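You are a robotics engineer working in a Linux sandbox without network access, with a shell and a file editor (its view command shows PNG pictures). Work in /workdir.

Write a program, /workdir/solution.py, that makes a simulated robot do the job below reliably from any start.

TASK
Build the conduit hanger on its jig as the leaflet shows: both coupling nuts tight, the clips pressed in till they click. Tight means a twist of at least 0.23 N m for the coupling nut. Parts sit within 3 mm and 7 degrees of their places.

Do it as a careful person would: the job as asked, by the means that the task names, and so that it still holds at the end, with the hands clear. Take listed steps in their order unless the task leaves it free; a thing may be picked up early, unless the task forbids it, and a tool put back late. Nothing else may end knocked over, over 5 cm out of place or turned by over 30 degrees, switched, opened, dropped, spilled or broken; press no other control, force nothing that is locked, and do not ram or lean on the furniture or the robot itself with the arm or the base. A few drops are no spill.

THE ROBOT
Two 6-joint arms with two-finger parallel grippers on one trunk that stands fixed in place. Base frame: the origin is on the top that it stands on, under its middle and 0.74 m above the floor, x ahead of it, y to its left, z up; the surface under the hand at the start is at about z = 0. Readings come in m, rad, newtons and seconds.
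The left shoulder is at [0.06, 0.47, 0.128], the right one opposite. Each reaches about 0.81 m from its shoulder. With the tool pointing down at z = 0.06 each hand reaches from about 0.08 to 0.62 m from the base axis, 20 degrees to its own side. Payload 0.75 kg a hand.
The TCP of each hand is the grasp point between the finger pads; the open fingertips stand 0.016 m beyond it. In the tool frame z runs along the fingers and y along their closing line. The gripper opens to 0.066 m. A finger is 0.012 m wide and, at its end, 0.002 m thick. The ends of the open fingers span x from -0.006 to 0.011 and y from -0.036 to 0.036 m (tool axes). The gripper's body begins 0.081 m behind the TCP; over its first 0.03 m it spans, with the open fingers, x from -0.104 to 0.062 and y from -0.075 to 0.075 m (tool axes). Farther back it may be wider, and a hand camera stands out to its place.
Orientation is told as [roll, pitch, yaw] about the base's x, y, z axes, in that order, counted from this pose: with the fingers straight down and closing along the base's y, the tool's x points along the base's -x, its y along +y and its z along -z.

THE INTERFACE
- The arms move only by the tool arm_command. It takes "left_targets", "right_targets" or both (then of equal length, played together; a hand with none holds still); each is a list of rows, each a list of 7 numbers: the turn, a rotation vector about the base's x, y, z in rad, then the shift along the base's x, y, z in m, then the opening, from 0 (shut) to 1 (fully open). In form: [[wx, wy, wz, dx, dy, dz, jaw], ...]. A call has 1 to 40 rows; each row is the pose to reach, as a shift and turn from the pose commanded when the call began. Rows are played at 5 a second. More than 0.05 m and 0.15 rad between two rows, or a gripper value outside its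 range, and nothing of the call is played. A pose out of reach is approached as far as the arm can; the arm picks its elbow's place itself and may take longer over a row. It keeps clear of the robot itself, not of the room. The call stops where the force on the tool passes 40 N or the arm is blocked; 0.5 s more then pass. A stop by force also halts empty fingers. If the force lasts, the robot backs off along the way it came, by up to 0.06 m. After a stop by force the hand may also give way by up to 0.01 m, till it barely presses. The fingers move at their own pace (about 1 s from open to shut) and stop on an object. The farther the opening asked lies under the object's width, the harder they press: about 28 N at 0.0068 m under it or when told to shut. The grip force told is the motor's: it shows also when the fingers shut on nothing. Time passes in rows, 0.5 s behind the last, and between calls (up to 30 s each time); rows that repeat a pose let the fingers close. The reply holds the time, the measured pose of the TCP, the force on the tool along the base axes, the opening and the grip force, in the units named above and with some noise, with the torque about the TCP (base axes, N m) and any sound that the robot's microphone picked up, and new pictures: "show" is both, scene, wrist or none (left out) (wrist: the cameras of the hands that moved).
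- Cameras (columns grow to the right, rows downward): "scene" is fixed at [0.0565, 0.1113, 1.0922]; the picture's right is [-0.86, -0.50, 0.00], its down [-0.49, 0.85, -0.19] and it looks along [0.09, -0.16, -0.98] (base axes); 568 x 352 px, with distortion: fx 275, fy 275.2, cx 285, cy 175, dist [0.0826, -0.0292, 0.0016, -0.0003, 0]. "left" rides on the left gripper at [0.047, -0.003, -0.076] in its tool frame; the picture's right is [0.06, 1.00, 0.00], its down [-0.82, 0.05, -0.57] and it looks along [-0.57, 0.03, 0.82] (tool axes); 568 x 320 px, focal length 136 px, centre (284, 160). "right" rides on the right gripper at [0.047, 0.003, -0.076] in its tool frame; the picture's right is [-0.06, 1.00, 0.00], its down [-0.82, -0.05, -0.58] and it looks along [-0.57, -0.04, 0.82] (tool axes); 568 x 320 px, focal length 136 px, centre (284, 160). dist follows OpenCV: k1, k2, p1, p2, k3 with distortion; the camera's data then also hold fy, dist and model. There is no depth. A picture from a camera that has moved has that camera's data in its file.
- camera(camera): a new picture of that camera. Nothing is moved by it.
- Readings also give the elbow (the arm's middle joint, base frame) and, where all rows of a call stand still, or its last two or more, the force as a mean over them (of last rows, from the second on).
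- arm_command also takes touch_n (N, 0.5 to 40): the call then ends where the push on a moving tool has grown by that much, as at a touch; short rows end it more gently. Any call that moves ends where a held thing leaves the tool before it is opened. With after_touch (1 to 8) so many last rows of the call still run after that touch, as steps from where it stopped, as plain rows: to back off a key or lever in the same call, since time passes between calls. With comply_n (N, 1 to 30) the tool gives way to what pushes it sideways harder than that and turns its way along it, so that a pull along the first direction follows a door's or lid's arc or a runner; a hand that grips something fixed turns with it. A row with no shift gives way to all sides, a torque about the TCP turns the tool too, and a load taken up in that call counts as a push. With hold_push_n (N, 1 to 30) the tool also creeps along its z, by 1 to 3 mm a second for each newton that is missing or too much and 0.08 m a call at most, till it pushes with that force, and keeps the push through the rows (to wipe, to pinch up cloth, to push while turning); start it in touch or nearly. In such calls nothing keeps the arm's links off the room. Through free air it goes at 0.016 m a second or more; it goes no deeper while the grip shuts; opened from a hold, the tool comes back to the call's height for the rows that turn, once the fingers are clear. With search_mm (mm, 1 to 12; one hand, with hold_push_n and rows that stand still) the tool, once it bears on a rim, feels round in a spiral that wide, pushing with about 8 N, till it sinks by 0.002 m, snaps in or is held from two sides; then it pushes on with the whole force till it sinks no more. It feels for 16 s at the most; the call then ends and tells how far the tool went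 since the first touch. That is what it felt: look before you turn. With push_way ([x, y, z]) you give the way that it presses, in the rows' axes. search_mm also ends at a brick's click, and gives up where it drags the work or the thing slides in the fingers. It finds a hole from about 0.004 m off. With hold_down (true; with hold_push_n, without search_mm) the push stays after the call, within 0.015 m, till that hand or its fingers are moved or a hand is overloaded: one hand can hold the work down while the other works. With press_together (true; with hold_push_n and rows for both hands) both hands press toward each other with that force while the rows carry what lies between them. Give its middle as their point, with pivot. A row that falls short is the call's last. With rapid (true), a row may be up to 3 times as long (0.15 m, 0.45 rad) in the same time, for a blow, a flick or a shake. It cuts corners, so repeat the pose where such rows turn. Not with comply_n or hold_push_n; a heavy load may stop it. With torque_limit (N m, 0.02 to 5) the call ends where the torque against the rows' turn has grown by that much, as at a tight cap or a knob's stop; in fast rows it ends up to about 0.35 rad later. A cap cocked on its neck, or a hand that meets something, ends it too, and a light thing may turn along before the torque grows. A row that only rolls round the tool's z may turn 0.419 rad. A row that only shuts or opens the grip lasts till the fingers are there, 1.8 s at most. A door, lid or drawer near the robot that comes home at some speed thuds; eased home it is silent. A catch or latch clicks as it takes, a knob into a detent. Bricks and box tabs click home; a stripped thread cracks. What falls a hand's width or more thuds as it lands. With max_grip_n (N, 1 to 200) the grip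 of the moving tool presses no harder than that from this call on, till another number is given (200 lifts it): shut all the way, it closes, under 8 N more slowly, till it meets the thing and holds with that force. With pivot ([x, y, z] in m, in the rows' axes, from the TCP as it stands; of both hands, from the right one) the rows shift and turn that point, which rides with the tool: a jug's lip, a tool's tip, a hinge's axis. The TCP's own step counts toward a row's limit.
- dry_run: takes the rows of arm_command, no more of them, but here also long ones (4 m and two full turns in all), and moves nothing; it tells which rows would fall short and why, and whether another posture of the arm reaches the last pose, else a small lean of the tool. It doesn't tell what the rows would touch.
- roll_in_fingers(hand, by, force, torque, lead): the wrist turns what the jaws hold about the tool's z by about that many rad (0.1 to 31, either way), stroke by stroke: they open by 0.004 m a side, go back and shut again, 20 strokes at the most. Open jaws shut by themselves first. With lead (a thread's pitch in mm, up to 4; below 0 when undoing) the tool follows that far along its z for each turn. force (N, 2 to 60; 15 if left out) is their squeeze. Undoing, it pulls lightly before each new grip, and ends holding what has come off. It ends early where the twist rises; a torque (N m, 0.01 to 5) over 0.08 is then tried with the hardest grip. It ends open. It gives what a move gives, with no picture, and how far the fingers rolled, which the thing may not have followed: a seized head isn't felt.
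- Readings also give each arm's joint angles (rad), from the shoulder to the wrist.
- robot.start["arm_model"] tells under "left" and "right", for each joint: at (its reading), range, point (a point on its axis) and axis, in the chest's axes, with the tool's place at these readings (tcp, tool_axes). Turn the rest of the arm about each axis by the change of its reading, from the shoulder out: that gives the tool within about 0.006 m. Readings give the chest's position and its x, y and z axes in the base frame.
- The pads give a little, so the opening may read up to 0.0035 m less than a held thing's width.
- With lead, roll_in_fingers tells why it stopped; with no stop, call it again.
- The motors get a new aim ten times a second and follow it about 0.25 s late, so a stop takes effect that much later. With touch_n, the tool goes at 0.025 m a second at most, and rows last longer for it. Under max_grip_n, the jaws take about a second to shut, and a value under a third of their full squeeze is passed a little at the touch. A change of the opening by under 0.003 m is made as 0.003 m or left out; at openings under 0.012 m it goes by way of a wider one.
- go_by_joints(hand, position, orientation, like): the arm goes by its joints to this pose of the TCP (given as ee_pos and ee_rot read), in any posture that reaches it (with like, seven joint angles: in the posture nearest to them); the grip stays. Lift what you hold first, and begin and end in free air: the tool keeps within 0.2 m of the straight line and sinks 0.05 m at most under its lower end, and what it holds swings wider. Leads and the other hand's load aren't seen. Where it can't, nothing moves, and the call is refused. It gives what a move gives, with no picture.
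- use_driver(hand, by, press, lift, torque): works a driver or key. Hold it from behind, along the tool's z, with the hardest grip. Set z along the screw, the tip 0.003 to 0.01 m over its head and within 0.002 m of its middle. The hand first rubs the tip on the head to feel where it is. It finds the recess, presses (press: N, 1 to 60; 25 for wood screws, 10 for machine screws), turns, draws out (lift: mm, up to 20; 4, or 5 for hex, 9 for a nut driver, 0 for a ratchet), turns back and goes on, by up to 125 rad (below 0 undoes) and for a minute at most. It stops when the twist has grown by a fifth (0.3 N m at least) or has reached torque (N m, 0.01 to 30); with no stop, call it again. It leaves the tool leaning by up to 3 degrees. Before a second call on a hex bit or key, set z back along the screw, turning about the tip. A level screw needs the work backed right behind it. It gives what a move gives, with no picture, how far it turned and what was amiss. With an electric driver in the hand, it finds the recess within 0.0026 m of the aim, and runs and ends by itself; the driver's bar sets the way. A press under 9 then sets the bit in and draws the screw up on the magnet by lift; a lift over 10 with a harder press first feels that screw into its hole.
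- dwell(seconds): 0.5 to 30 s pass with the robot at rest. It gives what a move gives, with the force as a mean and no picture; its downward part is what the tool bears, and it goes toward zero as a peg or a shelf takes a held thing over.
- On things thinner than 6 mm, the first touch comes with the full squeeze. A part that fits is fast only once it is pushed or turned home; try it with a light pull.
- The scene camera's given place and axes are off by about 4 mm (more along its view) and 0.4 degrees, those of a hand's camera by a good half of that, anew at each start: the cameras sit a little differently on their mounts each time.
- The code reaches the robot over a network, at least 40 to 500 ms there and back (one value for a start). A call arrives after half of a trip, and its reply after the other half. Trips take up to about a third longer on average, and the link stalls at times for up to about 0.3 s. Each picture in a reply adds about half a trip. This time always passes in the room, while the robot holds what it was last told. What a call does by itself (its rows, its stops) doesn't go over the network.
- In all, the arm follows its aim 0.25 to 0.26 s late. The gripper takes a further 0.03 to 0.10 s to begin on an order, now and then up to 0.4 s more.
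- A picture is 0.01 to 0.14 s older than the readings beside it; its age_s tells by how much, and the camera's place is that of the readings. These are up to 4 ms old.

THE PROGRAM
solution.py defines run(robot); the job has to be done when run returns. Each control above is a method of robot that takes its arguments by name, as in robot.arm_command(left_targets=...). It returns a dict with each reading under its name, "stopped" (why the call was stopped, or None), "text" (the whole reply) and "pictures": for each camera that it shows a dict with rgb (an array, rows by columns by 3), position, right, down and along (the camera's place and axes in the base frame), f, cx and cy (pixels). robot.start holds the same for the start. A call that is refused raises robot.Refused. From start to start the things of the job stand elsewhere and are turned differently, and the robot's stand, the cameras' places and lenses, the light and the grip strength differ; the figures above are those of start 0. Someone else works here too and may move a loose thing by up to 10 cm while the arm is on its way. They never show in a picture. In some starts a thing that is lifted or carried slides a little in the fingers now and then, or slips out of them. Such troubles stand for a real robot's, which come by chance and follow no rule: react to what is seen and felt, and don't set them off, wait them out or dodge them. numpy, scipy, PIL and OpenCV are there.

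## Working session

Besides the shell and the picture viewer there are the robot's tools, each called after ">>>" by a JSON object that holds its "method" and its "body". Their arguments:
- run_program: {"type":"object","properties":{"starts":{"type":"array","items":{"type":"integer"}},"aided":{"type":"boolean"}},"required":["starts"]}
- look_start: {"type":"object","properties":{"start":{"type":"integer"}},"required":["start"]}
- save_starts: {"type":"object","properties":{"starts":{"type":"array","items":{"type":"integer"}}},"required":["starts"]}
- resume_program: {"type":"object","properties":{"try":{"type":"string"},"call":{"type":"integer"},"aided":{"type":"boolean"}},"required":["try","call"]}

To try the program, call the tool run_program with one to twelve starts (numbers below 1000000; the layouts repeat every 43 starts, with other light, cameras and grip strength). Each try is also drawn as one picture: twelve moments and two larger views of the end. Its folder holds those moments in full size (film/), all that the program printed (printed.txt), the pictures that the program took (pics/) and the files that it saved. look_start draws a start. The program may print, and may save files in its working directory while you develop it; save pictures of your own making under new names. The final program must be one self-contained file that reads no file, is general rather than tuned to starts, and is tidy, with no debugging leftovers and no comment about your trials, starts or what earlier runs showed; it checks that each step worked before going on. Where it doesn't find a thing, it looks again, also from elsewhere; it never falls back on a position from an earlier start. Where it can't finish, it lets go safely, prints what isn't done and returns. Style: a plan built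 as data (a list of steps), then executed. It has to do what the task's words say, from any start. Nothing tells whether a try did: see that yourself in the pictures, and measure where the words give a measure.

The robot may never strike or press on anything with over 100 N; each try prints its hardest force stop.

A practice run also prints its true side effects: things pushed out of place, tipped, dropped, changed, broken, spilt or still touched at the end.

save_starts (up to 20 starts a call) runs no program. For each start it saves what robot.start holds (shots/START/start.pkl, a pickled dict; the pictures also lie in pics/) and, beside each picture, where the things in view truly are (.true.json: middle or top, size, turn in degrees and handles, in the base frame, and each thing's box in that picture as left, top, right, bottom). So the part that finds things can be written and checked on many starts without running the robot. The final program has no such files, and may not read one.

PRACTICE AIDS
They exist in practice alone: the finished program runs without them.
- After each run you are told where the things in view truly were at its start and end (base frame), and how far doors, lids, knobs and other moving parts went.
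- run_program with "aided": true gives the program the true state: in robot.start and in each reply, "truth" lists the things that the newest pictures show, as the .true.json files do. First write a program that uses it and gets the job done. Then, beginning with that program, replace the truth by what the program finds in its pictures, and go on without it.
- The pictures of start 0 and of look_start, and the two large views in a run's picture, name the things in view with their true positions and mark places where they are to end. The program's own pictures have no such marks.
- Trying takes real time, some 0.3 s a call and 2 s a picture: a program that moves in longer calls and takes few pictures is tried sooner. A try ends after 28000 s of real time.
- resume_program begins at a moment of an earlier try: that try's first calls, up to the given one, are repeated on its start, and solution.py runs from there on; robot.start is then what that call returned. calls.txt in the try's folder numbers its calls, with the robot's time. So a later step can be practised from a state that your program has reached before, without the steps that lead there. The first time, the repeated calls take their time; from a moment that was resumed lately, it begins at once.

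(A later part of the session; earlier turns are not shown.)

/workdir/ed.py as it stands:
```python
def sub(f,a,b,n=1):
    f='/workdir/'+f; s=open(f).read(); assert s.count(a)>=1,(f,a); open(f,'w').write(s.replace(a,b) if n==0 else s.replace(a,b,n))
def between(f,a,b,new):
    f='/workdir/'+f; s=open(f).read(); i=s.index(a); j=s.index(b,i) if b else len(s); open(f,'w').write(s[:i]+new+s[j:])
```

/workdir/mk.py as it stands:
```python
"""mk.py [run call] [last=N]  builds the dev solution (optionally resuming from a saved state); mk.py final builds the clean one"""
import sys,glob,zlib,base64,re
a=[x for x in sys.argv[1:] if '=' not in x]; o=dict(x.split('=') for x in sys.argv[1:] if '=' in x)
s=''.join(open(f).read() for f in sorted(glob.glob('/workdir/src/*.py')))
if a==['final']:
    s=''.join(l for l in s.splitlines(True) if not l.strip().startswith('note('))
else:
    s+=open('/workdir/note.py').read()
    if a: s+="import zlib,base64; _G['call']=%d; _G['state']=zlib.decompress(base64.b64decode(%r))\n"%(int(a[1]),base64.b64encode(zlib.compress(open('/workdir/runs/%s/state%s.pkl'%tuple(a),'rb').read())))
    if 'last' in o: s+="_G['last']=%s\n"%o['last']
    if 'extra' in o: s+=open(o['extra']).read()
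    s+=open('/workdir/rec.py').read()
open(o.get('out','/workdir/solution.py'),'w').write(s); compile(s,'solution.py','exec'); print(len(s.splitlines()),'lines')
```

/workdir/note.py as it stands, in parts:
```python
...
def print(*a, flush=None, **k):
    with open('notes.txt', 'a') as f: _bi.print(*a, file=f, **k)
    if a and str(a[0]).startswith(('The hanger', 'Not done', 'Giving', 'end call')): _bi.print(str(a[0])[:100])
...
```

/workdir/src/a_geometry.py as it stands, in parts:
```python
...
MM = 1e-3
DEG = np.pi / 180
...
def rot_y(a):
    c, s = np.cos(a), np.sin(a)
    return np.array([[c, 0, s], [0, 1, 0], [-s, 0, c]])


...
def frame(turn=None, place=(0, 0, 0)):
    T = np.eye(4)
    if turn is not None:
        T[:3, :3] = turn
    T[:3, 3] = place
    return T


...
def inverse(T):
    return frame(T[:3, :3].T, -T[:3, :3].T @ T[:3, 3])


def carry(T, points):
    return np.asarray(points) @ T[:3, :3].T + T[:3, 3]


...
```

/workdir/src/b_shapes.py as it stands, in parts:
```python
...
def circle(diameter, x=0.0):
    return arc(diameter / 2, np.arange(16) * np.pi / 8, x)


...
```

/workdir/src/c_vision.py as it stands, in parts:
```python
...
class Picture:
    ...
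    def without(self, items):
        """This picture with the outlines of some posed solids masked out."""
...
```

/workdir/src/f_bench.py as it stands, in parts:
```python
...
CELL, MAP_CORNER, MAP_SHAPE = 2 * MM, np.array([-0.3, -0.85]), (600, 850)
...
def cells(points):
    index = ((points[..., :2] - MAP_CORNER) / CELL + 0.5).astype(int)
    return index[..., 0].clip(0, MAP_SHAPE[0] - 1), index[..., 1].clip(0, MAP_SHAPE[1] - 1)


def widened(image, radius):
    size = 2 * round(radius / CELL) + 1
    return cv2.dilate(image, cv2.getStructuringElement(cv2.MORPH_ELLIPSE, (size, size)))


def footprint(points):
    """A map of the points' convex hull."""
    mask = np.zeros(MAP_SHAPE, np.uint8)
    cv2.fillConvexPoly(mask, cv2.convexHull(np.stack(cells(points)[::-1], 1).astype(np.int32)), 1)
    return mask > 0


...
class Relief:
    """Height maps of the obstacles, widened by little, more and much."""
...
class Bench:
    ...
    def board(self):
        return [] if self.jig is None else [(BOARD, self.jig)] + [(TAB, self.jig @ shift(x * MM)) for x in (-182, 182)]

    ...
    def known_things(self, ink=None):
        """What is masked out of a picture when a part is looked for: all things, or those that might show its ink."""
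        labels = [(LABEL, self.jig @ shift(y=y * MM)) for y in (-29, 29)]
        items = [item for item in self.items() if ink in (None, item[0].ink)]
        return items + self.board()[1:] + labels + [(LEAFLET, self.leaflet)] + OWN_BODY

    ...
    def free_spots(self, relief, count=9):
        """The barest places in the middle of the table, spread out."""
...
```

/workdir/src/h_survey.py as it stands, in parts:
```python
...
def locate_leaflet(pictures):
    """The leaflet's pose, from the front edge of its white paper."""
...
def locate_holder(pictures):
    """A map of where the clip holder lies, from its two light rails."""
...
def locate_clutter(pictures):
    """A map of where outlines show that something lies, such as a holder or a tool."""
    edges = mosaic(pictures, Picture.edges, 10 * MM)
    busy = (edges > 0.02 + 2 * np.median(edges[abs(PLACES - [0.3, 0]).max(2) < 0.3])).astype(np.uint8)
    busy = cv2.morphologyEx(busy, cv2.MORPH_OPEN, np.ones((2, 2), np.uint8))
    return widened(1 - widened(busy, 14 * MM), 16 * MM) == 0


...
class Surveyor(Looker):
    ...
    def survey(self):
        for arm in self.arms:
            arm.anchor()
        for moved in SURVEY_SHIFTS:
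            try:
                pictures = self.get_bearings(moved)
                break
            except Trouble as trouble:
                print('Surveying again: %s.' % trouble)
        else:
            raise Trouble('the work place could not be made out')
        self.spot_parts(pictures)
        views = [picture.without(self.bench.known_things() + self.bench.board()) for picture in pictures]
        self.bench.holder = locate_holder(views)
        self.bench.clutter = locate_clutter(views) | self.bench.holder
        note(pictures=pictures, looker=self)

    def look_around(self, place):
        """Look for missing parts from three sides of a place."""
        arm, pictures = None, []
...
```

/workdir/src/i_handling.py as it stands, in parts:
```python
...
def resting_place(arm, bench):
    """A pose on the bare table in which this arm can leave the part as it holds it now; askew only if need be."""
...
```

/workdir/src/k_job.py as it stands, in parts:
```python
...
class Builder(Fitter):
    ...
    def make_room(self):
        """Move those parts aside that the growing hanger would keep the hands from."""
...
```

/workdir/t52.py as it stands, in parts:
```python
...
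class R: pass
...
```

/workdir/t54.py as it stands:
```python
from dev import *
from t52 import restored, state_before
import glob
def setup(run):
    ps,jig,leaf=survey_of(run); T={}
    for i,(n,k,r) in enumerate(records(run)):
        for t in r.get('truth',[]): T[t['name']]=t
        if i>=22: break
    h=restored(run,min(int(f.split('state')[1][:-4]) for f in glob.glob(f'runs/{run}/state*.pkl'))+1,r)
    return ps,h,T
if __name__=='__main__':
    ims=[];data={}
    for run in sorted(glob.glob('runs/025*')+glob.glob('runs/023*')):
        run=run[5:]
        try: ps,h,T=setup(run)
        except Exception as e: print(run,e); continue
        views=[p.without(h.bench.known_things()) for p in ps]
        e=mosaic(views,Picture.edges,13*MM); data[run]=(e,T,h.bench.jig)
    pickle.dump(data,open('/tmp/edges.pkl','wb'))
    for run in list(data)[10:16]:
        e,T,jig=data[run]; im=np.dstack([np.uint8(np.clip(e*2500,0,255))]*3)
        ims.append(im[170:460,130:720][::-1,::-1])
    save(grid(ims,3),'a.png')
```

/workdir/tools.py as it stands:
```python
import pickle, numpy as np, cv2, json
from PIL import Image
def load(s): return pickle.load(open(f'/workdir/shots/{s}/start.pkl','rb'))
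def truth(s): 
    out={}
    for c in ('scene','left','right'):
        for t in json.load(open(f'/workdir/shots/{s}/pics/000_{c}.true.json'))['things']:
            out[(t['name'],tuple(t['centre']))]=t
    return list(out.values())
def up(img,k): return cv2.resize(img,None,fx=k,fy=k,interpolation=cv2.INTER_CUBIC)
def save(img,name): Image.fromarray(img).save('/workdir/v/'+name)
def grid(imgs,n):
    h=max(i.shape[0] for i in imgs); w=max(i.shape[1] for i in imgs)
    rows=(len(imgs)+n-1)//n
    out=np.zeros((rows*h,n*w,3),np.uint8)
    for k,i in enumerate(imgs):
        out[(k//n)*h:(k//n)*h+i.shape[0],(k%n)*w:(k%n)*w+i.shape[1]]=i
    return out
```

```bash
cd /workdir && cat > t61.py <<'E'
from dev import *
from t54 import setup
import time
ims=[]
for run in ['025_start%d'%s for s in (59,61,63,64,66,49)]:
    ps,h,T=setup(run); t0=time.time(); locate_leaflet(ps)
    views=[p.without(h.bench.known_things()+h.bench.board()) for p in ps]
    H=locate_holder(views); C=locate_clutter(views); R=Relief(h.bench)
    im=np.full((*MAP_SHAPE,3),255,np.uint8); im[C]=(255,200,120); im[H]=(200,0,0); im[R.tight>0]=(90,90,90)
    for p in h.bench.free_spots(R): cv2.circle(im,tuple(int(x) for x in cells(p)[::-1]),4,(0,160,0),-1)
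    ims.append(im[170:460,130:720][::-1,::-1]); print(time.time()-t0)
    a=h.arms[0]; a.held=[p for p in h.bench.parts if p.kind.name=='saddle washer'][0]; a.gap=.04; t0=time.time()
    for lean in (0,40,70):
        a.grasp=frame(rot_y(-lean*DEG))@inverse(a.held.kind.grips[24+4]); P=resting_place(a,h.bench); print(lean,P[:3,3]*1e3,'tilt',np.degrees(np.arccos(P[2,2])),'tool',np.degrees(np.arccos(-(P@inverse(a.grasp))[2,2])),end=' | ')
    a.held=[p for p in h.bench.parts if p.kind.name=='coupling nut'][0]; a.grasp=inverse(a.held.kind.grips[-1]); t0=time.time(); print(resting_place(a,h.bench)[:3,2:].T,time.time()-t0)
save(grid(ims,3),'a.png')
E
python t61.py; python mk.py 025_start65 170 last=6
```

```text
leaflet 0.38 [628 32]
holder 0.28 [354 -348]
2.8005928993225098
0 [260 340 0.0] tilt 0.0 tool 14.999999999999996 | 40 [260 340 0.0] tilt 8.537736462515939e-07 tool 25.000000000000018 | 70 [260 348 6.7] tilt 15.000000000000018 tool 40.000000000000014 | [[0.0 0.0 1.0]
 [0.3 0.3 0.0]] 0.9793107509613037
leaflet 0.39 [548 62]
holder 0.31 [242 -254]
2.7334182262420654
0 [180 320 0.0] tilt 0.0 tool 14.999999999999996 | 40 [180 320 0.0] tilt 8.537736462515939e-07 tool 25.000000000000018 | 70 [188 320 6.7] tilt 15.000000000000018 tool 40.000000000000014 | [[0.0 0.0 1.0]
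 [0.2 0.3 0.0]] 0.9232571125030518
leaflet 0.41 [582 180]
holder 0.27 [290 -192]
3.0187790393829346
0 [420 300 0.0] tilt 0.0 tool 14.999999999999996 | 40 [420 300 0.0] tilt 8.537736462515939e-07 tool 25.000000000000018 | 70 [413 296 6.7] tilt 15.000000000000018 tool 40.000000000000014 | [[0.0 0.0 1.0]
 [0.4 0.3 0.0]] 0.9502825736999512
leaflet 0.37 [592 234]
holder 0.22 [348 -196]
2.8484396934509277
0 [440 240 0.0] tilt 0.0 tool 14.999999999999996 | 40 [440 240 0.0] tilt 8.537736462515939e-07 tool 25.000000000000018 | 70 [440 232 6.7] tilt 15.000000000000018 tool 40.000000000000014 | [[0.0 0.0 1.0]
 [0.4 0.2 0.0]] 0.7159504890441895
leaflet 0.39 [582 -42]
holder 0.29 [306 -348]
2.7093241214752197
0 [160 280 0.0] tilt 0.0 tool 14.999999999999996 | 40 [160 280 0.0] tilt 8.537736462515939e-07 tool 25.000000000000018 | 70 [167 284 6.7] tilt 15.000000000000018 tool 40.000000000000014 | [[0.0 0.0 1.0]
 [0.2 0.3 0.0]] 0.965278148651123
leaflet 0.37 [586 -138]
holder 0.28 [294 -400]
2.740630865097046
0 [300 340 0.0] tilt 0.0 tool 14.999999999999996 | 40 [300 340 0.0] tilt 8.537736462515939e-07 tool 25.000000000000018 | 70 [300 348 6.7] tilt 15.000000000000018 tool 40.000000000000014 | [[0.0 0.0 1.0]
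 [0.3 0.3 0.0]] 0.8921835422515869
2190 lines
```

View /workdir/v/a.png

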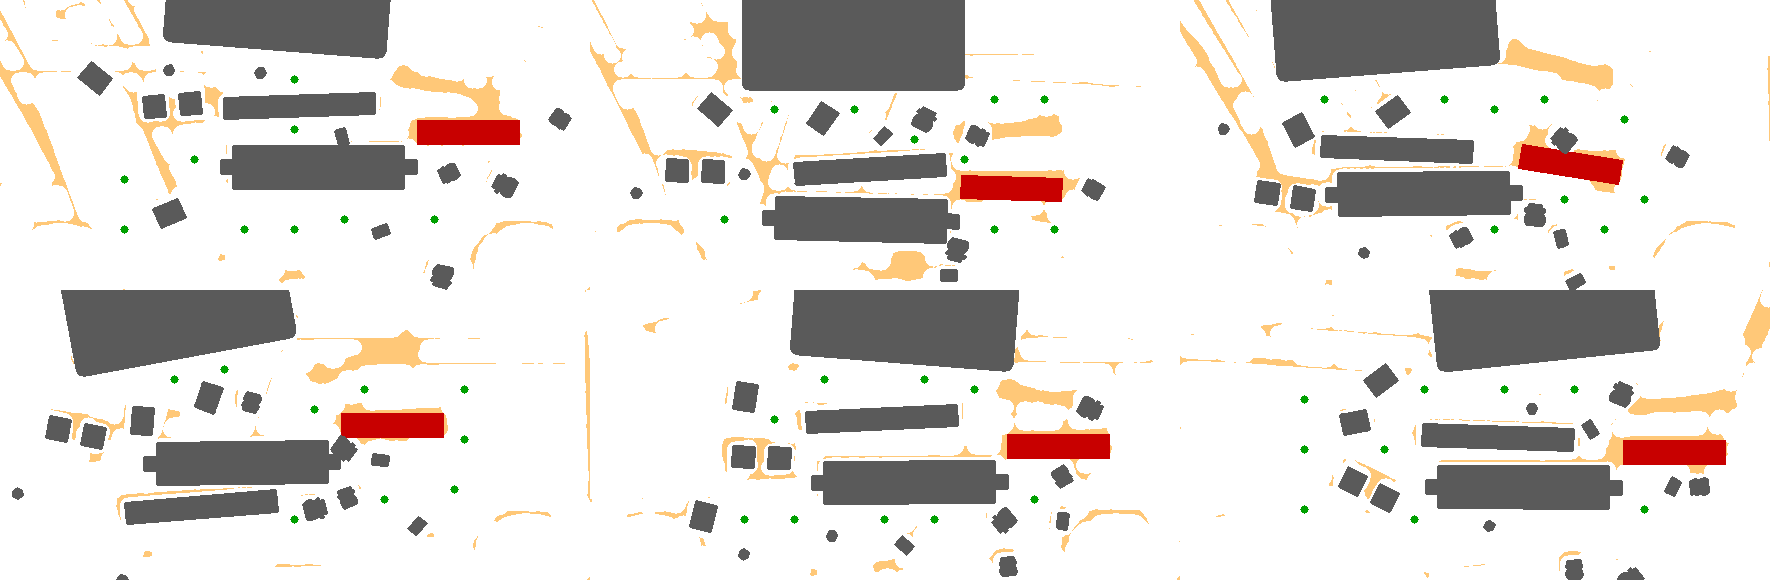

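```bash
cd /workdir && python - <<'E'
from ed import *
sub('src/h_survey.py',"""        self.bench.clutter = locate_clutter(views) | self.bench.holder
""","""        self.bench.clutter = locate_clutter(views) | self.bench.holder
        for part in self.bench.parts:
            if part.bottom > 10 * MM:
                self.bench.clutter |= widened(np.uint8(footprint(carry(part.pose, part.kind.skin))), 15 * MM) > 0
""")
E
python mk.py 025_start65 170 last=7
```

```text
2193 lines
```

>>> {"method": "resume_program", "body": {"try": "025_start65", "call": 170, "aided": true}}

```text
start 65: the program ran to its end; ended at 590 s after 58 calls; force stops 0; side effects: none; picture: runs/026_start65/film.png
truly, at the start (base frame, m): slotted strut middle [0.409, -0.053, 0.011], turned 77.0 degrees; hex bolt middle [0.152, 0.248, 0.024], turned 116.0 degrees; square washer middle [0.323, 0.309, 0.017], turned -102.0 degrees; saddle washer middle [0.369, 0.402, 0.008], turned 88.0 degrees; hex bolt middle [0.459, 0.15, 0.024], turned 152.0 degrees; square washer middle [0.308, 0.239, 0.017], turned -102.0 degrees; saddle washer middle [0.147, 0.366, 0.008], turned 8.0 degrees; coupling nut middle [0.158, -0.362, 0.009], turned 96.0 degrees; coupling nut middle [0.187, 0.003, 0.009], turned -104.0 degrees; small conduit clip middle [0.411, -0.356, 0.014], turned 66.0 degrees; large conduit clip middle [0.131, -0.146, 0.011], turned -26.0 degrees; large conduit clip middle [0.273, -0.461, 0.011], turned 69.0 degrees; small conduit clip middle [0.205, -0.255, 0.011], turned 160.0 degrees; washer holder middle [0.315, 0.274, 0.007], turned -102.0 degrees; clip holder middle [0.35, -0.35, 0.008], turned -90.0 degrees; conduit hanger leaflet middle [0.639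, -0.117, 0.133], turned -103.0 degrees
truly, at the end (base frame, m): slotted strut middle [0.28, -0.05, 0.041], turned 90.0 degrees; hex bolt middle [0.28, -0.175, 0.042], turned -90.0 degrees; square washer middle [0.281, -0.176, 0.027], turned -90.0 degrees; saddle washer middle [0.28, -0.176, 0.049], turned 90.0 degrees; coupling nut middle [0.158, -0.362, 0.009], turned 96.0 degrees; coupling nut middle [0.187, 0.003, 0.009], turned -104.0 degrees; small conduit clip middle [0.411, -0.356, 0.014], turned 66.0 degrees; large conduit clip middle [0.131, -0.146, 0.011], turned -26.0 degrees; large conduit clip middle [0.273, -0.461, 0.011], turned 69.0 degrees; small conduit clip middle [0.205, -0.255, 0.011], turned 160.0 degrees; clip holder middle [0.35, -0.35, 0.008], turned -90.0 degrees; spanner middle [0.431, -0.376, 0.005], turned -100.0 degrees; conduit hanger leaflet middle [0.639, -0.117, 0.133], turned -103.0 degrees
end call 228 t 590 cpu 12 MB 151
```

```bash
cd /workdir && cut -c1-200 runs/026_start65/notes.txt | head -24; python mk.py
```

```text
== step 5 saddle washer call 170 t 456 cpu 1
Trouble with the saddle washer at -125 mm: no free way for the left arm.

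== step 5 saddle washer call 170 t 456 cpu 2
Trouble with the saddle washer at -125 mm: no free way for the left arm.

== step 5 saddle washer call 170 t 456 cpu 3
Trouble with the saddle washer at -125 mm: no free way for the left arm.

== step 5 saddle washer call 170 t 456 cpu 4
  held 0.05 0.65 0.65 #1 152 [-29 -681 -12 -7.5 0.5 -7.5] h0.7 lower -0.6 aimed -3.1 push 0>4 [2.7 0.4 -1.1]
  left 0.31 [-22 2.3 -2.0 0.2]
   truth [184 160   8] 91.0 0 mine [192 158 20]
 take left pitch -0 w 40 final 0.25 142 [91 -4.7 2.0 -0.6] short [0.1 0.0 0.7] push 2 gap 0.0 N 25
Trouble with the saddle washer at -125 mm: the fingers did not close well on the saddle washer.

== step 5 saddle washer call 184 t 487 cpu 6
 study saddle washer rest 0 1.25 [48 48 48] [0.6 -1.2 -0.4 0.0 0.0 0.0] [192 159 8.2] [4.9 -1.0 -12]
   truth [184 160   8] 91.0 0 mine [192 159 8.2]
 take left pitch -0 w 52 final 0.52 166 [5.1 -0.0 -0.2 -0.7] short [0.8 -0.1 -0.1] push 2 gap 51.8 N 32
  held 0.58 0.58 0.58 #0 209 [-3.7 -5.1 9.3 -0.1 0.0 -0.3] seat 0.61 386 [0.5 0.3 0.2 0.6]
  held 0.54 0.54 0.54 #0 209 [-3.5 -3.9 8.9 -0.0 0.0 -0.4] seat 0.61 452 [2.4 0.4 -0.4 0.3]
h0.1 lower -0.5 aimed -4.0 push 1>10 [1.2 -0.3 -0.6]
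2191 lines
```

>>> {"method": "run_program", "body": {"starts": [68,69,70,71,72,73,74,75,76,77,85,109], "aided": true}}

```text
start 68: the program ran to its end; ended at 1169 s after 427 calls; force stops 0; side effects: none; picture: runs/027_start68/film.png
truly, at the start (base frame, m): slotted strut middle [0.388, 0.074, 0.011], turned -89.0 degrees; hex bolt middle [0.344, 0.445, 0.024], turned 97.0 degrees; square washer middle [0.403, 0.346, 0.017], turned -82.0 degrees; saddle washer middle [0.063, 0.116, 0.008], turned -159.0 degrees; hex bolt middle [0.133, 0.178, 0.024], turned -43.0 degrees; square washer middle [0.413, 0.274, 0.017], turned -82.0 degrees; saddle washer middle [0.246, 0.333, 0.008], turned -19.0 degrees; coupling nut middle [0.199, -0.147, 0.009], turned -28.0 degrees; coupling nut middle [0.284, -0.212, 0.009], turned 157.0 degrees; small conduit clip middle [0.142, -0.264, 0.011], turned -92.0 degrees; large conduit clip middle [0.463, 0.083, 0.011], turned 73.0 degrees; large conduit clip middle [0.446, -0.339, 0.018], turned 86.0 degrees; small conduit clip middle [0.425, -0.257, 0.014], turned -171.0 degrees; clip holder middle [0.35, -0.25, 0.008], turned -90.0 degrees; spanner middle [0.452, -0.266, 0.005], turned -92.0 degrees; washer holder middle [0.408, 0.31, 0.007], turned -82.0 degrees
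truly, at the end (base frame, m): slotted strut middle [0.156, -0.001, 0.011], turned -104.0 degrees; hex bolt middle [0.265, -0.086, 0.031], turned -48.0 degrees; square washer middle [0.137, -0.047, 0.024], turned -8.0 degrees; saddle washer middle [0.063, 0.116, 0.008], turned -159.0 degrees; hex bolt middle [0.28, 0.175, 0.042], turned 150.0 degrees; square washer middle [0.281, 0.175, 0.027], turned 90.0 degrees; saddle washer middle [0.246, 0.333, 0.008], turned -19.0 degrees; coupling nut middle [0.199, -0.147, 0.009], turned -28.0 degrees; coupling nut middle [0.284, -0.212, 0.009], turned 157.0 degrees; small conduit clip middle [0.142, -0.264, 0.011], turned -92.0 degrees; large conduit clip middle [0.463, 0.083, 0.011], turned 73.0 degrees; large conduit clip middle [0.446, -0.339, 0.018], turned 86.0 degrees; small conduit clip middle [0.425, -0.257, 0.014], turned -171.0 degrees; washer holder middle [0.408, 0.31, 0.007], turned -82.0 degrees; clip holder middle [0.35, -0.25, 0.008], turned -90.0 degrees; spanner middle [0.452, -0.266, 0.005], turned -92.0 degrees
Giving up: the bolt at +125 mm did not work out.
Not done: the bolt at +125 mm; the square washer at +125 mm; the strut at +0 mm; the saddle washer a
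end call 427 t 1169 cpu 220 MB 207

start 69: the program ran to its end; ended at 1544 s after 579 calls; force stops 0; side effects: none; picture: runs/027_start69/film.png
truly, at the start (base frame, m): slotted strut middle [0.419, -0.01, 0.011], turned -103.0 degrees; hex bolt middle [0.259, 0.349, 0.024], turned 126.0 degrees; square washer middle [0.355, 0.274, 0.017], turned -87.0 degrees; saddle washer middle [0.207, 0.172, 0.008], turned -12.0 degrees; hex bolt middle [0.506, 0.16, 0.024], turned 41.0 degrees; square washer middle [0.359, 0.202, 0.017], turned -87.0 degrees; saddle washer middle [0.211, 0.279, 0.008], turned 116.0 degrees; coupling nut middle [0.124, -0.107, 0.009], turned 63.0 degrees; coupling nut middle [0.21, -0.04, 0.009], turned 34.0 degrees; small conduit clip middle [0.058, -0.212, 0.011], turned -121.0 degrees; large conduit clip middle [0.302, -0.526, 0.011], turned 177.0 degrees; large conduit clip middle [0.415, -0.203, 0.011], turned -118.0 degrees; small conduit clip middle [0.248, -0.282, 0.011], turned 24.0 degrees; washer holder middle [0.357, 0.238, 0.007], turned -87.0 degrees; clip holder middle [0.35, -0.35, 0.008], turned -90.0 degrees; spanner middle [0.429, -0.356, 0.005], turned -85.0 degrees
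truly, at the end (base frame, m): slotted strut middle [0.279, -0.05, 0.041], turned -90.0 degrees; square washer middle [0.28, -0.176, 0.027], turned -1.0 degrees; saddle washer middle [0.279, 0.075, 0.049], turned 90.0 degrees; saddle washer middle [0.28, -0.175, 0.049], turned -90.0 degrees; coupling nut middle [0.28, -0.175, 0.072], turned 78.0 degrees; coupling nut middle [0.28, 0.075, 0.072], turned 19.0 degrees; small conduit clip middle [0.279, 0.025, 0.061], turned -90.0 degrees; large conduit clip middle [0.28, -0.075, 0.064], turned 90.0 degrees; large conduit clip middle [0.279, -0.025, 0.064], turned 90.0 degrees; small conduit clip middle [0.28, -0.125, 0.061], turned 90.0 degrees; clip holder middle [0.35, -0.35, 0.008], turned -90.0 degrees; spanner middle [0.429, -0.356, 0.005], turned -85.0 degrees; washer holder middle [0.357, 0.238, 0.007], turned -87.0 degrees
The hanger is built.
end call 579 t 1544 cpu 106 MB 205

start 70: the program ran to its end; ended at 1463 s after 589 calls; force stops 0; side effects: none; picture: runs/027_start70/film.png
truly, at the start (base frame, m): slotted strut middle [0.131, 0.035, 0.011], turned 84.0 degrees; hex bolt middle [0.216, 0.292, 0.024], turned -73.0 degrees; square washer middle [0.363, 0.373, 0.017], turned -75.0 degrees; saddle washer middle [0.178, 0.377, 0.008], turned -166.0 degrees; hex bolt middle [0.366, 0.236, 0.024], turned 0.0 degrees; square washer middle [0.382, 0.303, 0.017], turned -75.0 degrees; saddle washer middle [0.483, 0.407, 0.008], turned 153.0 degrees; coupling nut middle [0.396, 0.124, 0.009], turned -138.0 degrees; coupling nut middle [0.233, -0.109, 0.009], turned -14.0 degrees; small conduit clip middle [0.234, -0.281, 0.011], turned -121.0 degrees; large conduit clip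 middle [0.138, -0.237, 0.011], turned -133.0 degrees; large conduit clip middle [0.381, -0.028, 0.011], turned 5.0 degrees; small conduit clip middle [0.438, -0.115, 0.015], turned -101.0 degrees; washer holder middle [0.372, 0.338, 0.007], turned -75.0 degrees; clip holder middle [0.35, -0.2, 0.008], turned -90.0 degrees; spanner middle [0.477, -0.205, 0.005], turned -83.0 degrees
truly, at the end (base frame, m): slotted strut middle [0.28, 0.1, 0.041], turned -90.0 degrees; hex bolt middle [0.28, -0.025, 0.042], turned 85.0 degrees; square washer middle [0.28, -0.025, 0.027], turned 89.0 degrees; saddle washer middle [0.28, 0.225, 0.049], turned -90.0 degrees; saddle washer middle [0.279, -0.025, 0.049], turned 90.0 degrees; coupling nut middle [0.28, 0.225, 0.072], turned 41.0 degrees; coupling nut middle [0.28, -0.025, 0.072], turned 153.0 degrees; small conduit clip middle [0.279, 0.025, 0.061], turned -90.0 degrees; large conduit clip middle [0.28, 0.075, 0.064], turned -90.0 degrees; large conduit clip middle [0.28, 0.125, 0.064], turned -90.0 degrees; small conduit clip middle [0.28, 0.175, 0.061], turned -90.0 degrees; washer holder middle [0.372, 0.338, 0.007], turned -75.0 degrees; clip holder middle [0.35, -0.2, 0.008], turned -90.0 degrees; spanner middle [0.477, -0.205, 0.005], turned -83.0 degrees
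The hanger is built.
end call 589 t 1463 cpu 106 MB 194

start 71: the program ran to its end; ended at 1348 s after 573 calls; force stops 0; side effects: none; picture: runs/027_start71/film.png
truly, at the start (base frame, m): slotted strut middle [0.378, 0.093, 0.011], turned -91.0 degrees; hex bolt middle [0.276, 0.417, 0.024], turned 176.0 degrees; square washer middle [0.344, 0.467, 0.017], turned -85.0 degrees; saddle washer middle [0.467, 0.344, 0.008], turned -87.0 degrees; hex bolt middle [0.167, 0.358, 0.024], turned -13.0 degrees; square washer middle [0.35, 0.396, 0.017], turned -85.0 degrees; saddle washer middle [0.352, 0.323, 0.008], turned -96.0 degrees; coupling nut middle [0.401, -0.376, 0.009], turned 8.0 degrees; coupling nut middle [0.1, 0.046, 0.009], turned -32.0 degrees; small conduit clip middle [0.147, -0.195, 0.011], turned -13.0 degrees; large conduit clip middle [0.208, -0.152, 0.011], turned -99.0 degrees; large conduit clip middle [0.24, -0.215, 0.011], turned 179.0 degrees; small conduit clip middle [0.12, -0.321, 0.011], turned 80.0 degrees; clip holder middle [0.285, -0.187, 0.008], turned -90.0 degrees; spanner middle [0.37, -0.195, 0.005], turned -85.0 degrees; conduit hanger leaflet middle [0.597, 0.049, 0.133], turned -71.0 degrees
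truly, at the end (base frame, m): slotted strut middle [0.23, 0.1, 0.041], turned 90.0 degrees; saddle washer middle [0.229, -0.025, 0.049], turned 90.0 degrees; saddle washer middle [0.231, 0.225, 0.049], turned 89.0 degrees; coupling nut middle [0.23, -0.025, 0.072], turned -141.0 degrees; coupling nut middle [0.23, 0.225, 0.072], turned -87.0 degrees; small conduit clip middle [0.23, 0.175, 0.061], turned -90.0 degrees; large conduit clip middle [0.23, 0.125, 0.064], turned -90.0 degrees; large conduit clip middle [0.23, 0.075, 0.064], turned -90.0 degrees; small conduit clip middle [0.23, 0.025, 0.061], turned -90.0 degrees; washer holder middle [0.347, 0.431, 0.007], turned -85.0 degrees; clip holder middle [0.285, -0.187, 0.008], turned -90.0 degrees; spanner middle [0.37, -0.195, 0.005], turned -85.0 degrees
The hanger is built.
end call 573 t 1348 cpu 112 MB 201

start 72: the program ran to its end; ended at 2708 s after 1152 calls; force stops 0; side effects: none; picture: runs/027_start72/film.png
truly, at the start (base frame, m): slotted strut middle [0.379, 0.014, 0.011], turned -94.0 degrees; hex bolt middle [0.14, 0.254, 0.024], turned 131.0 degrees; square washer middle [0.337, 0.327, 0.017], turned -89.0 degrees; saddle washer middle [0.197, 0.142, 0.008], turned -52.0 degrees; hex bolt middle [0.214, 0.312, 0.024], turned -95.0 degrees; square washer middle [0.338, 0.255, 0.017], turned -89.0 degrees; saddle washer middle [0.148, 0.351, 0.008], turned -43.0 degrees; coupling nut middle [0.166, -0.053, 0.009], turned -45.0 degrees; coupling nut middle [0.129, -0.186, 0.009], turned -65.0 degrees; small conduit clip middle [0.406, -0.363, 0.011], turned 11.0 degrees; large conduit clip middle [0.234, -0.349, 0.011], turned 177.0 degrees; large conduit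 clip middle [0.4, -0.291, 0.011], turned -145.0 degrees; small conduit clip middle [0.474, -0.104, 0.011], turned 3.0 degrees; washer holder middle [0.338, 0.291, 0.007], turned -89.0 degrees; conduit hanger leaflet middle [0.632, -0.118, 0.133], turned -98.0 degrees; clip holder middle [0.35, -0.35, 0.008], turned -90.0 degrees
truly, at the end (base frame, m): slotted strut middle [0.281, -0.05, 0.041], turned -90.0 degrees; square washer middle [0.281, -0.175, 0.027], turned 90.0 degrees; saddle washer middle [0.28, 0.075, 0.049], turned -90.0 degrees; hex bolt middle [0.28, -0.175, 0.042], turned 88.0 degrees; square washer middle [0.28, 0.075, 0.027], turned 88.0 degrees; saddle washer middle [0.281, -0.174, 0.049], turned 90.0 degrees; coupling nut middle [0.28, 0.075, 0.072], turned -29.0 degrees; coupling nut middle [0.263, -0.101, 0.06], turned 5.0 degrees; small conduit clip middle [0.406, -0.363, 0.011], turned 11.0 degrees; large conduit clip middle [0.234, -0.349, 0.011], turned 177.0 degrees; large conduit clip middle [0.4, -0.291, 0.011], turned -145.0 degrees; small conduit clip middle [0.474, -0.104, 0.011], turned 3.0 degrees; clip holder middle [0.35, -0.35, 0.008], turned -90.0 degrees; washer holder middle [0.338, 0.291, 0.007], turned -89.0 degrees; spanner middle [0.438, -0.379, 0.005], turned -99.0 degrees
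Giving up: the coupling nut at +125 mm did not work out.
Not done: the coupling nut at +125 mm; the small clip at -75 mm; the large clip at -25 mm; the large
end call 1152 t 2708 cpu 409 MB 204

start 73: the program ran to its end; ended at 1186 s after 491 calls; force stops 0; side effects: none; picture: runs/027_start73/film.png
truly, at the start (base frame, m): slotted strut middle [0.41, 0.064, 0.011], turned -102.0 degrees; hex bolt middle [0.271, 0.451, 0.024], turned -129.0 degrees; square washer middle [0.353, 0.343, 0.017], turned -79.0 degrees; saddle washer middle [0.226, 0.386, 0.008], turned -160.0 degrees; hex bolt middle [0.118, 0.005, 0.024], turned 9.0 degrees; square washer middle [0.367, 0.273, 0.017], turned -79.0 degrees; saddle washer middle [0.113, 0.187, 0.008], turned 22.0 degrees; coupling nut middle [0.358, -0.411, 0.009], turned 66.0 degrees; coupling nut middle [0.169, -0.22, 0.009], turned -42.0 degrees; small conduit clip middle [0.265, -0.164, 0.015], turned 73.0 degrees; large conduit clip middle [0.451, -0.199, 0.016], turned -178.0 degrees; large conduit clip middle [0.183, -0.095, 0.011], turned 5.0 degrees; small conduit clip middle [0.186, -0.299, 0.011], turned 10.0 degrees; clip holder middle [0.35, -0.25, 0.008], turned -90.0 degrees; spanner middle [0.496, -0.25, 0.005], turned -60.0 degrees; washer holder middle [0.36, 0.308, 0.007], turned -79.0 degrees
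truly, at the end (base frame, m): slotted strut middle [0.28, 0.05, 0.041], turned 90.0 degrees; hex bolt middle [0.28, -0.075, 0.042], turned 26.0 degrees; square washer middle [0.28, -0.075, 0.027], turned 90.0 degrees; saddle washer middle [0.28, -0.075, 0.049], turned -90.0 degrees; saddle washer middle [0.28, 0.175, 0.049], turned -90.0 degrees; coupling nut middle [0.28, -0.075, 0.072], turned 151.0 degrees; coupling nut middle [0.28, 0.175, 0.072], turned -142.0 degrees; small conduit clip middle [0.28, 0.125, 0.061], turned -90.0 degrees; large conduit clip middle [0.435, -0.198, 0.022], turned -172.0 degrees; large conduit clip middle [0.28, 0.075, 0.064], turned -90.0 degrees; small conduit clip middle [0.186, -0.299, 0.011], turned 10.0 degrees; washer holder middle [0.36, 0.308, 0.007], turned -79.0 degrees; clip holder middle [0.35, -0.25, 0.008], turned -90.0 degrees; spanner middle [0.496, -0.25, 0.005], turned -61.0 degrees
Giving up: the large clip at +25 mm did not work out.
Not done: the large clip at +25 mm; the small clip at +75 mm.
end call 491 t 1186 cpu 113 MB 198

start 74: the program ran to its end; ended at 572 s after 188 calls; force stops 0; side effects: none; picture: runs/027_start74/film.png
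truly, at the start (base frame, m): slotted strut middle [0.37, -0.014, 0.011], turned -92.0 degrees; hex bolt middle [0.421, 0.231, 0.024], turned 14.0 degrees; square washer middle [0.303, 0.284, 0.017], turned -66.0 degrees; saddle washer middle [0.458, 0.173, 0.008], turned -95.0 degrees; hex bolt middle [0.404, 0.388, 0.024], turned -142.0 degrees; square washer middle [0.332, 0.219, 0.017], turned -66.0 degrees; saddle washer middle [0.451, 0.022, 0.008], turned -126.0 degrees; coupling nut middle [0.443, -0.069, 0.009], turned 168.0 degrees; coupling nut middle [0.328, -0.56, 0.009], turned 128.0 degrees; small conduit clip middle [0.379, -0.204, 0.011], turned -91.0 degrees; large conduit clip middle [0.098, -0.013, 0.011], turned -104.0 degrees; large conduit clip middle [0.202, -0.309, 0.011], turned -131.0 degrees; small conduit clip middle [0.438, -0.264, 0.019], turned -22.0 degrees; washer holder middle [0.317, 0.251, 0.007], turned -66.0 degrees; clip holder middle [0.35, -0.35, 0.008], turned -90.0 degrees; spanner middle [0.437, -0.328, 0.005], turned -90.0 degrees
truly, at the end (base frame, m): slotted strut middle [0.37, -0.014, 0.011], turned -92.0 degrees; hex bolt middle [0.421, 0.231, 0.024], turned 14.0 degrees; square washer middle [0.303, 0.284, 0.017], turned -66.0 degrees; saddle washer middle [0.458, 0.173, 0.008], turned -95.0 degrees; hex bolt middle [0.404, 0.388, 0.024], turned -142.0 degrees; square washer middle [0.332, 0.219, 0.017], turned -66.0 degrees; saddle washer middle [0.451, 0.022, 0.008], turned -126.0 degrees; coupling nut middle [0.443, -0.069, 0.009], turned 168.0 degrees; coupling nut middle [0.328, -0.56, 0.009], turned 128.0 degrees; small conduit clip middle [0.379, -0.204, 0.011], turned -91.0 degrees; large conduit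 clip middle [0.098, -0.013, 0.011], turned -104.0 degrees; large conduit clip middle [0.202, -0.309, 0.011], turned -131.0 degrees; small conduit clip middle [0.438, -0.264, 0.019], turned -22.0 degrees; clip holder middle [0.35, -0.35, 0.008], turned -90.0 degrees; spanner middle [0.437, -0.328, 0.005], turned -90.0 degrees; washer holder middle [0.317, 0.251, 0.007], turned -66.0 degrees
Giving up: the bolt at -125 mm did not work out.
Not done: the bolt at -125 mm; the bolt at +125 mm; the square washer at -125 mm; the square washer 
end call 188 t 571 cpu 115 MB 205

start 75: the program ran to its end; ended at 1418 s after 563 calls; force stops 0; side effects: none; picture: runs/027_start75/film.png
truly, at the start (base frame, m): slotted strut middle [0.44, 0.056, 0.011], turned 81.0 degrees; hex bolt middle [0.186, 0.138, 0.024], turned -45.0 degrees; square washer middle [0.387, 0.366, 0.017], turned -97.0 degrees; saddle washer middle [0.226, 0.416, 0.008], turned 87.0 degrees; hex bolt middle [0.352, 0.081, 0.024], turned 73.0 degrees; square washer middle [0.379, 0.294, 0.017], turned -97.0 degrees; saddle washer middle [0.5, 0.343, 0.008], turned -74.0 degrees; coupling nut middle [0.348, -0.024, 0.009], turned -99.0 degrees; coupling nut middle [0.146, 0.031, 0.009], turned -107.0 degrees; small conduit clip middle [0.176, -0.351, 0.011], turned -40.0 degrees; large conduit clip middle [0.348, 0.125, 0.011], turned 176.0 degrees; large conduit clip middle [0.452, -0.217, 0.019], turned 53.0 degrees; small conduit clip middle [0.225, -0.227, 0.011], turned 147.0 degrees; clip holder middle [0.35, -0.25, 0.008], turned -90.0 degrees; washer holder middle [0.383, 0.33, 0.007], turned -97.0 degrees; spanner middle [0.452, -0.261, 0.005], turned -84.0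 degrees
truly, at the end (base frame, m): slotted strut middle [0.28, 0.05, 0.041], turned -90.0 degrees; square washer middle [0.28, -0.076, 0.027], turned 90.0 degrees; saddle washer middle [0.281, 0.175, 0.049], turned 89.0 degrees; hex bolt middle [0.28, -0.075, 0.042], turned -35.0 degrees; saddle washer middle [0.28, -0.075, 0.049], turned 90.0 degrees; coupling nut middle [0.28, -0.075, 0.072], turned 90.0 degrees; coupling nut middle [0.28, 0.175, 0.072], turned 32.0 degrees; small conduit clip middle [0.28, -0.025, 0.061], turned -90.0 degrees; large conduit clip middle [0.28, 0.075, 0.064], turned -90.0 degrees; large conduit clip middle [0.28, 0.025, 0.064], turned 90.0 degrees; small conduit clip middle [0.28, 0.125, 0.061], turned -90.0 degrees; washer holder middle [0.383, 0.33, 0.007], turned -97.0 degrees; clip holder middle [0.35, -0.25, 0.008], turned -90.0 degrees; spanner middle [0.452, -0.261, 0.005], turned -84.0 degrees
The hanger is built.
end call 563 t 1418 cpu 102 MB 204

start 76: the program ran to its end; ended at 1956 s after 704 calls; force stops 0; side effects: none; picture: runs/027_start76/film.png
truly, at the start (base frame, m): slotted strut middle [0.284, 0.071, 0.011], turned 87.0 degrees; hex bolt middle [0.378, 0.072, 0.024], turned -20.0 degrees; square washer middle [0.202, 0.393, 0.017], turned -86.0 degrees; saddle washer middle [0.333, 0.419, 0.008], turned -92.0 degrees; hex bolt middle [0.084, 0.176, 0.024], turned -81.0 degrees; square washer middle [0.208, 0.321, 0.017], turned -86.0 degrees; saddle washer middle [0.47, 0.373, 0.008], turned -154.0 degrees; coupling nut middle [0.185, -0.399, 0.009], turned 50.0 degrees; coupling nut middle [0.087, -0.043, 0.009], turned 120.0 degrees; small conduit clip middle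 [0.022, -0.219, 0.011], turned -172.0 degrees; large conduit clip middle [-0.016, -0.129, 0.011], turned 171.0 degrees; large conduit clip middle [0.389, -0.168, 0.011], turned 5.0 degrees; small conduit clip middle [0.179, -0.17, 0.011], turned -116.0 degrees; spanner middle [0.363, -0.25, 0.005], turned -76.0 degrees; clip holder middle [0.25, -0.25, 0.008], turned -90.0 degrees; washer holder middle [0.205, 0.357, 0.007], turned -86.0 degrees
truly, at the end (base frame, m): slotted strut middle [0.18, 0.05, 0.041], turned 90.0 degrees; square washer middle [0.18, -0.075, 0.027], turned 0.0 degrees; saddle washer middle [0.179, 0.175, 0.049], turned 90.0 degrees; saddle washer middle [0.18, -0.075, 0.049], turned 90.0 degrees; coupling nut middle [0.18, -0.075, 0.072], turned 100.0 degrees; coupling nut middle [0.18, 0.175, 0.072], turned 148.0 degrees; small conduit clip middle [0.18, -0.025, 0.061], turned -90.0 degrees; large conduit clip middle [0.18, 0.075, 0.064], turned 90.0 degrees; large conduit clip middle [0.18, 0.025, 0.064], turned -90.0 degrees; small conduit clip middle [0.18, 0.125, 0.061], turned -90.0 degrees; washer holder middle [0.205, 0.357, 0.007], turned -86.0 degrees; clip holder middle [0.25, -0.25, 0.008], turned -90.0 degrees; spanner middle [0.363, -0.25, 0.005], turned -76.0 degrees
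The hanger is built.
end call 704 t 1956 cpu 129 MB 197

start 77: the program ran to its end; ended at 1644 s after 774 calls; force stops 0; side effects: none; picture: runs/027_start77/film.png
truly, at the start (base frame, m): slotted strut middle [0.395, 0.05, 0.011], turned -90.0 degrees; hex bolt middle [0.362, 0.249, 0.024], turned 102.0 degrees; square washer middle [0.293, 0.379, 0.017], turned -88.0 degrees; saddle washer middle [0.446, 0.383, 0.008], turned 25.0 degrees; hex bolt middle [0.152, 0.283, 0.024], turned 129.0 degrees; square washer middle [0.295, 0.307, 0.017], turned -88.0 degrees; saddle washer middle [0.54, 0.364, 0.008], turned -175.0 degrees; coupling nut middle [0.285, -0.176, 0.009], turned -156.0 degrees; coupling nut middle [0.109, -0.119, 0.009], turned 116.0 degrees; small conduit clip middle [0.312, -0.438, 0.011], turned 136.0 degrees; large conduit clip middle [0.188, 0.012, 0.011], turned 21.0 degrees; large conduit clip middle [0.424, -0.138, 0.011], turned -108.0 degrees; small conduit clip middle [0.41, -0.268, 0.015], turned 0.0 degrees; clip holder middle [0.35, -0.25, 0.008], turned -90.0 degrees; washer holder middle [0.294, 0.343, 0.007], turned -88.0 degrees; spanner middle [0.43, -0.296, 0.005], turned -94.0 degrees
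truly, at the end (base frame, m): slotted strut middle [0.395, 0.05, 0.011], turned -90.0 degrees; hex bolt middle [0.266, -0.061, 0.031], turned -145.0 degrees; square washer middle [0.293, 0.379, 0.017], turned -88.0 degrees; saddle washer middle [0.446, 0.383, 0.008], turned 25.0 degrees; hex bolt middle [0.28, 0.175, 0.042], turned -151.0 degrees; square washer middle [0.295, 0.307, 0.017], turned -88.0 degrees; saddle washer middle [0.54, 0.364, 0.008], turned -175.0 degrees; coupling nut middle [0.285, -0.176, 0.009], turned -156.0 degrees; coupling nut middle [0.109, -0.119, 0.009], turned 116.0 degrees; small conduit clip middle [0.312, -0.438, 0.011], turned 136.0 degrees; large conduit clip middle [0.188, 0.012, 0.011], turned 21.0 degrees; large conduit clip middle [0.424, -0.138, 0.011], turned -108.0 degrees; small conduit clip middle [0.41, -0.268, 0.015], turned 0.0 degrees; washer holder middle [0.294, 0.343, 0.007], turned -88.0 degrees; spanner middle [0.43, -0.296, 0.005], turned -94.0 degrees; clip holder middle [0.35, -0.25, 0.008], turned -90.0 degrees
Giving up: the bolt at +125 mm did not work out.
Not done: the bolt at +125 mm; the square washer at -125 mm; the square washer at +125 mm; the strut
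end call 774 t 1644 cpu 215 MB 239

start 85: the program ran to its end; ended at 186 s after 88 calls; force stops 1, the hardest at 49 N; side effects: none; picture: runs/027_start85/film.png
truly, at the start (base frame, m): slotted strut middle [0.43, 0.147, 0.011], turned -73.0 degrees; hex bolt middle [0.572, 0.475, 0.024], turned 158.0 degrees; square washer middle [0.368, 0.485, 0.017], turned -75.0 degrees; saddle washer middle [0.185, 0.26, 0.008], turned -83.0 degrees; hex bolt middle [0.225, 0.422, 0.024], turned 77.0 degrees; square washer middle [0.387, 0.415, 0.017], turned -75.0 degrees; saddle washer middle [0.23, 0.486, 0.008], turned 44.0 degrees; coupling nut middle [0.269, -0.105, 0.009], turned 128.0 degrees; coupling nut middle [0.336, 0.052, 0.009], turned 3.0 degrees; small conduit clip middle [0.206, -0.221, 0.011], turned 12.0 degrees; large conduit clip middle [0.188, -0.124, 0.011], turned -156.0 degrees; large conduit clip middle [0.484, -0.094, 0.011], turned -40.0 degrees; small conduit clip middle [0.136, -0.261, 0.011], turned 157.0 degrees; washer holder middle [0.378, 0.45, 0.007], turned -75.0 degrees; spanner middle [0.447, -0.178, 0.005], turned -89.0 degrees; clip holder middle [0.35, -0.15, 0.008], turned -90.0 degrees
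truly, at the end (base frame, m): slotted strut middle [0.43, 0.147, 0.011], turned -73.0 degrees; hex bolt middle [0.572, 0.475, 0.024], turned 158.0 degrees; square washer middle [0.368, 0.485, 0.017], turned -75.0 degrees; saddle washer middle [0.185, 0.26, 0.008], turned -83.0 degrees; hex bolt middle [0.225, 0.422, 0.024], turned 77.0 degrees; square washer middle [0.387, 0.415, 0.017], turned -75.0 degrees; saddle washer middle [0.23, 0.486, 0.008], turned 44.0 degrees; coupling nut middle [0.269, -0.105, 0.009], turned 128.0 degrees; coupling nut middle [0.336, 0.052, 0.009], turned 3.0 degrees; small conduit clip middle [0.206, -0.221, 0.011], turned 12.0 degrees; large conduit clip middle [0.188, -0.124, 0.011], turned -156.0 degrees; large conduit clip middle [0.484, -0.094, 0.011], turned -40.0 degrees; small conduit clip middle [0.136, -0.261, 0.011], turned 157.0 degrees; washer holder middle [0.378, 0.45, 0.007], turned -75.0 degrees; clip holder middle [0.35, -0.15, 0.008], turned -90.0 degrees; spanner middle [0.447, -0.178, 0.005], turned -89.0 degrees
Giving up: the work place could not be made out.
Not done: the bolt at -125 mm; the bolt at +125 mm; the square washer at -125 mm; the square washer 
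end call 88 t 186 cpu 12 MB 168

start 109: the program ran to its end; ended at 1418 s after 606 calls; force stops 0; side effects: none; picture: runs/027_start109/film.png
truly, at the start (base frame, m): slotted strut middle [0.358, 0.005, 0.011], turned -88.0 degrees; hex bolt middle [0.124, 0.106, 0.024], turned -43.0 degrees; square washer middle [0.284, 0.282, 0.017], turned -93.0 degrees; saddle washer middle [0.404, 0.278, 0.008], turned -98.0 degrees; hex bolt middle [0.089, 0.282, 0.024], turned 141.0 degrees; square washer middle [0.281, 0.21, 0.017], turned -93.0 degrees; saddle washer middle [0.165, 0.362, 0.008], turned -104.0 degrees; coupling nut middle [0.105, -0.039, 0.009], turned 48.0 degrees; coupling nut middle [0.151, -0.356, 0.009], turned -6.0 degrees; small conduit clip middle [0.061, -0.246, 0.011], turned -87.0 degrees; large conduit clip middle [0.372, -0.412, 0.018], turned 155.0 degrees; large conduit clip middle [0.152, -0.238, 0.011], turned 41.0 degrees; small conduit clip middle [0.24, -0.356, 0.011], turned 119.0 degrees; washer holder middle [0.282, 0.246, 0.007], turned -93.0 degrees; clip holder middle [0.3, -0.35, 0.008], turned -90.0 degrees; spanner middle [0.398, -0.338, 0.005], turned -102.0 degrees
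truly, at the end (base frame, m): slotted strut middle [0.23, -0.049, 0.041], turned -90.0 degrees; square washer middle [0.231, -0.175, 0.027], turned -91.0 degrees; saddle washer middle [0.229, 0.076, 0.049], turned 90.0 degrees; saddle washer middle [0.23, -0.175, 0.049], turned 90.0 degrees; coupling nut middle [0.23, 0.075, 0.072], turned -39.0 degrees; coupling nut middle [0.23, -0.175, 0.072], turned 31.0 degrees; small conduit clip middle [0.229, 0.026, 0.061], turned -90.0 degrees; large conduit clip middle [0.23, -0.074, 0.064], turned -90.0 degrees; large conduit clip middle [0.23, -0.024, 0.064], turned -90.0 degrees; small conduit clip middle [0.23, -0.124, 0.061], turned -90.0 degrees; clip holder middle [0.3, -0.35, 0.008], turned -90.0 degrees; spanner middle [0.398, -0.338, 0.005], turned -102.0 degrees; washer holder middle [0.282, 0.246, 0.007], turned -93.0 degrees
The hanger is built.
end call 606 t 1418 cpu 125 MB 205
```

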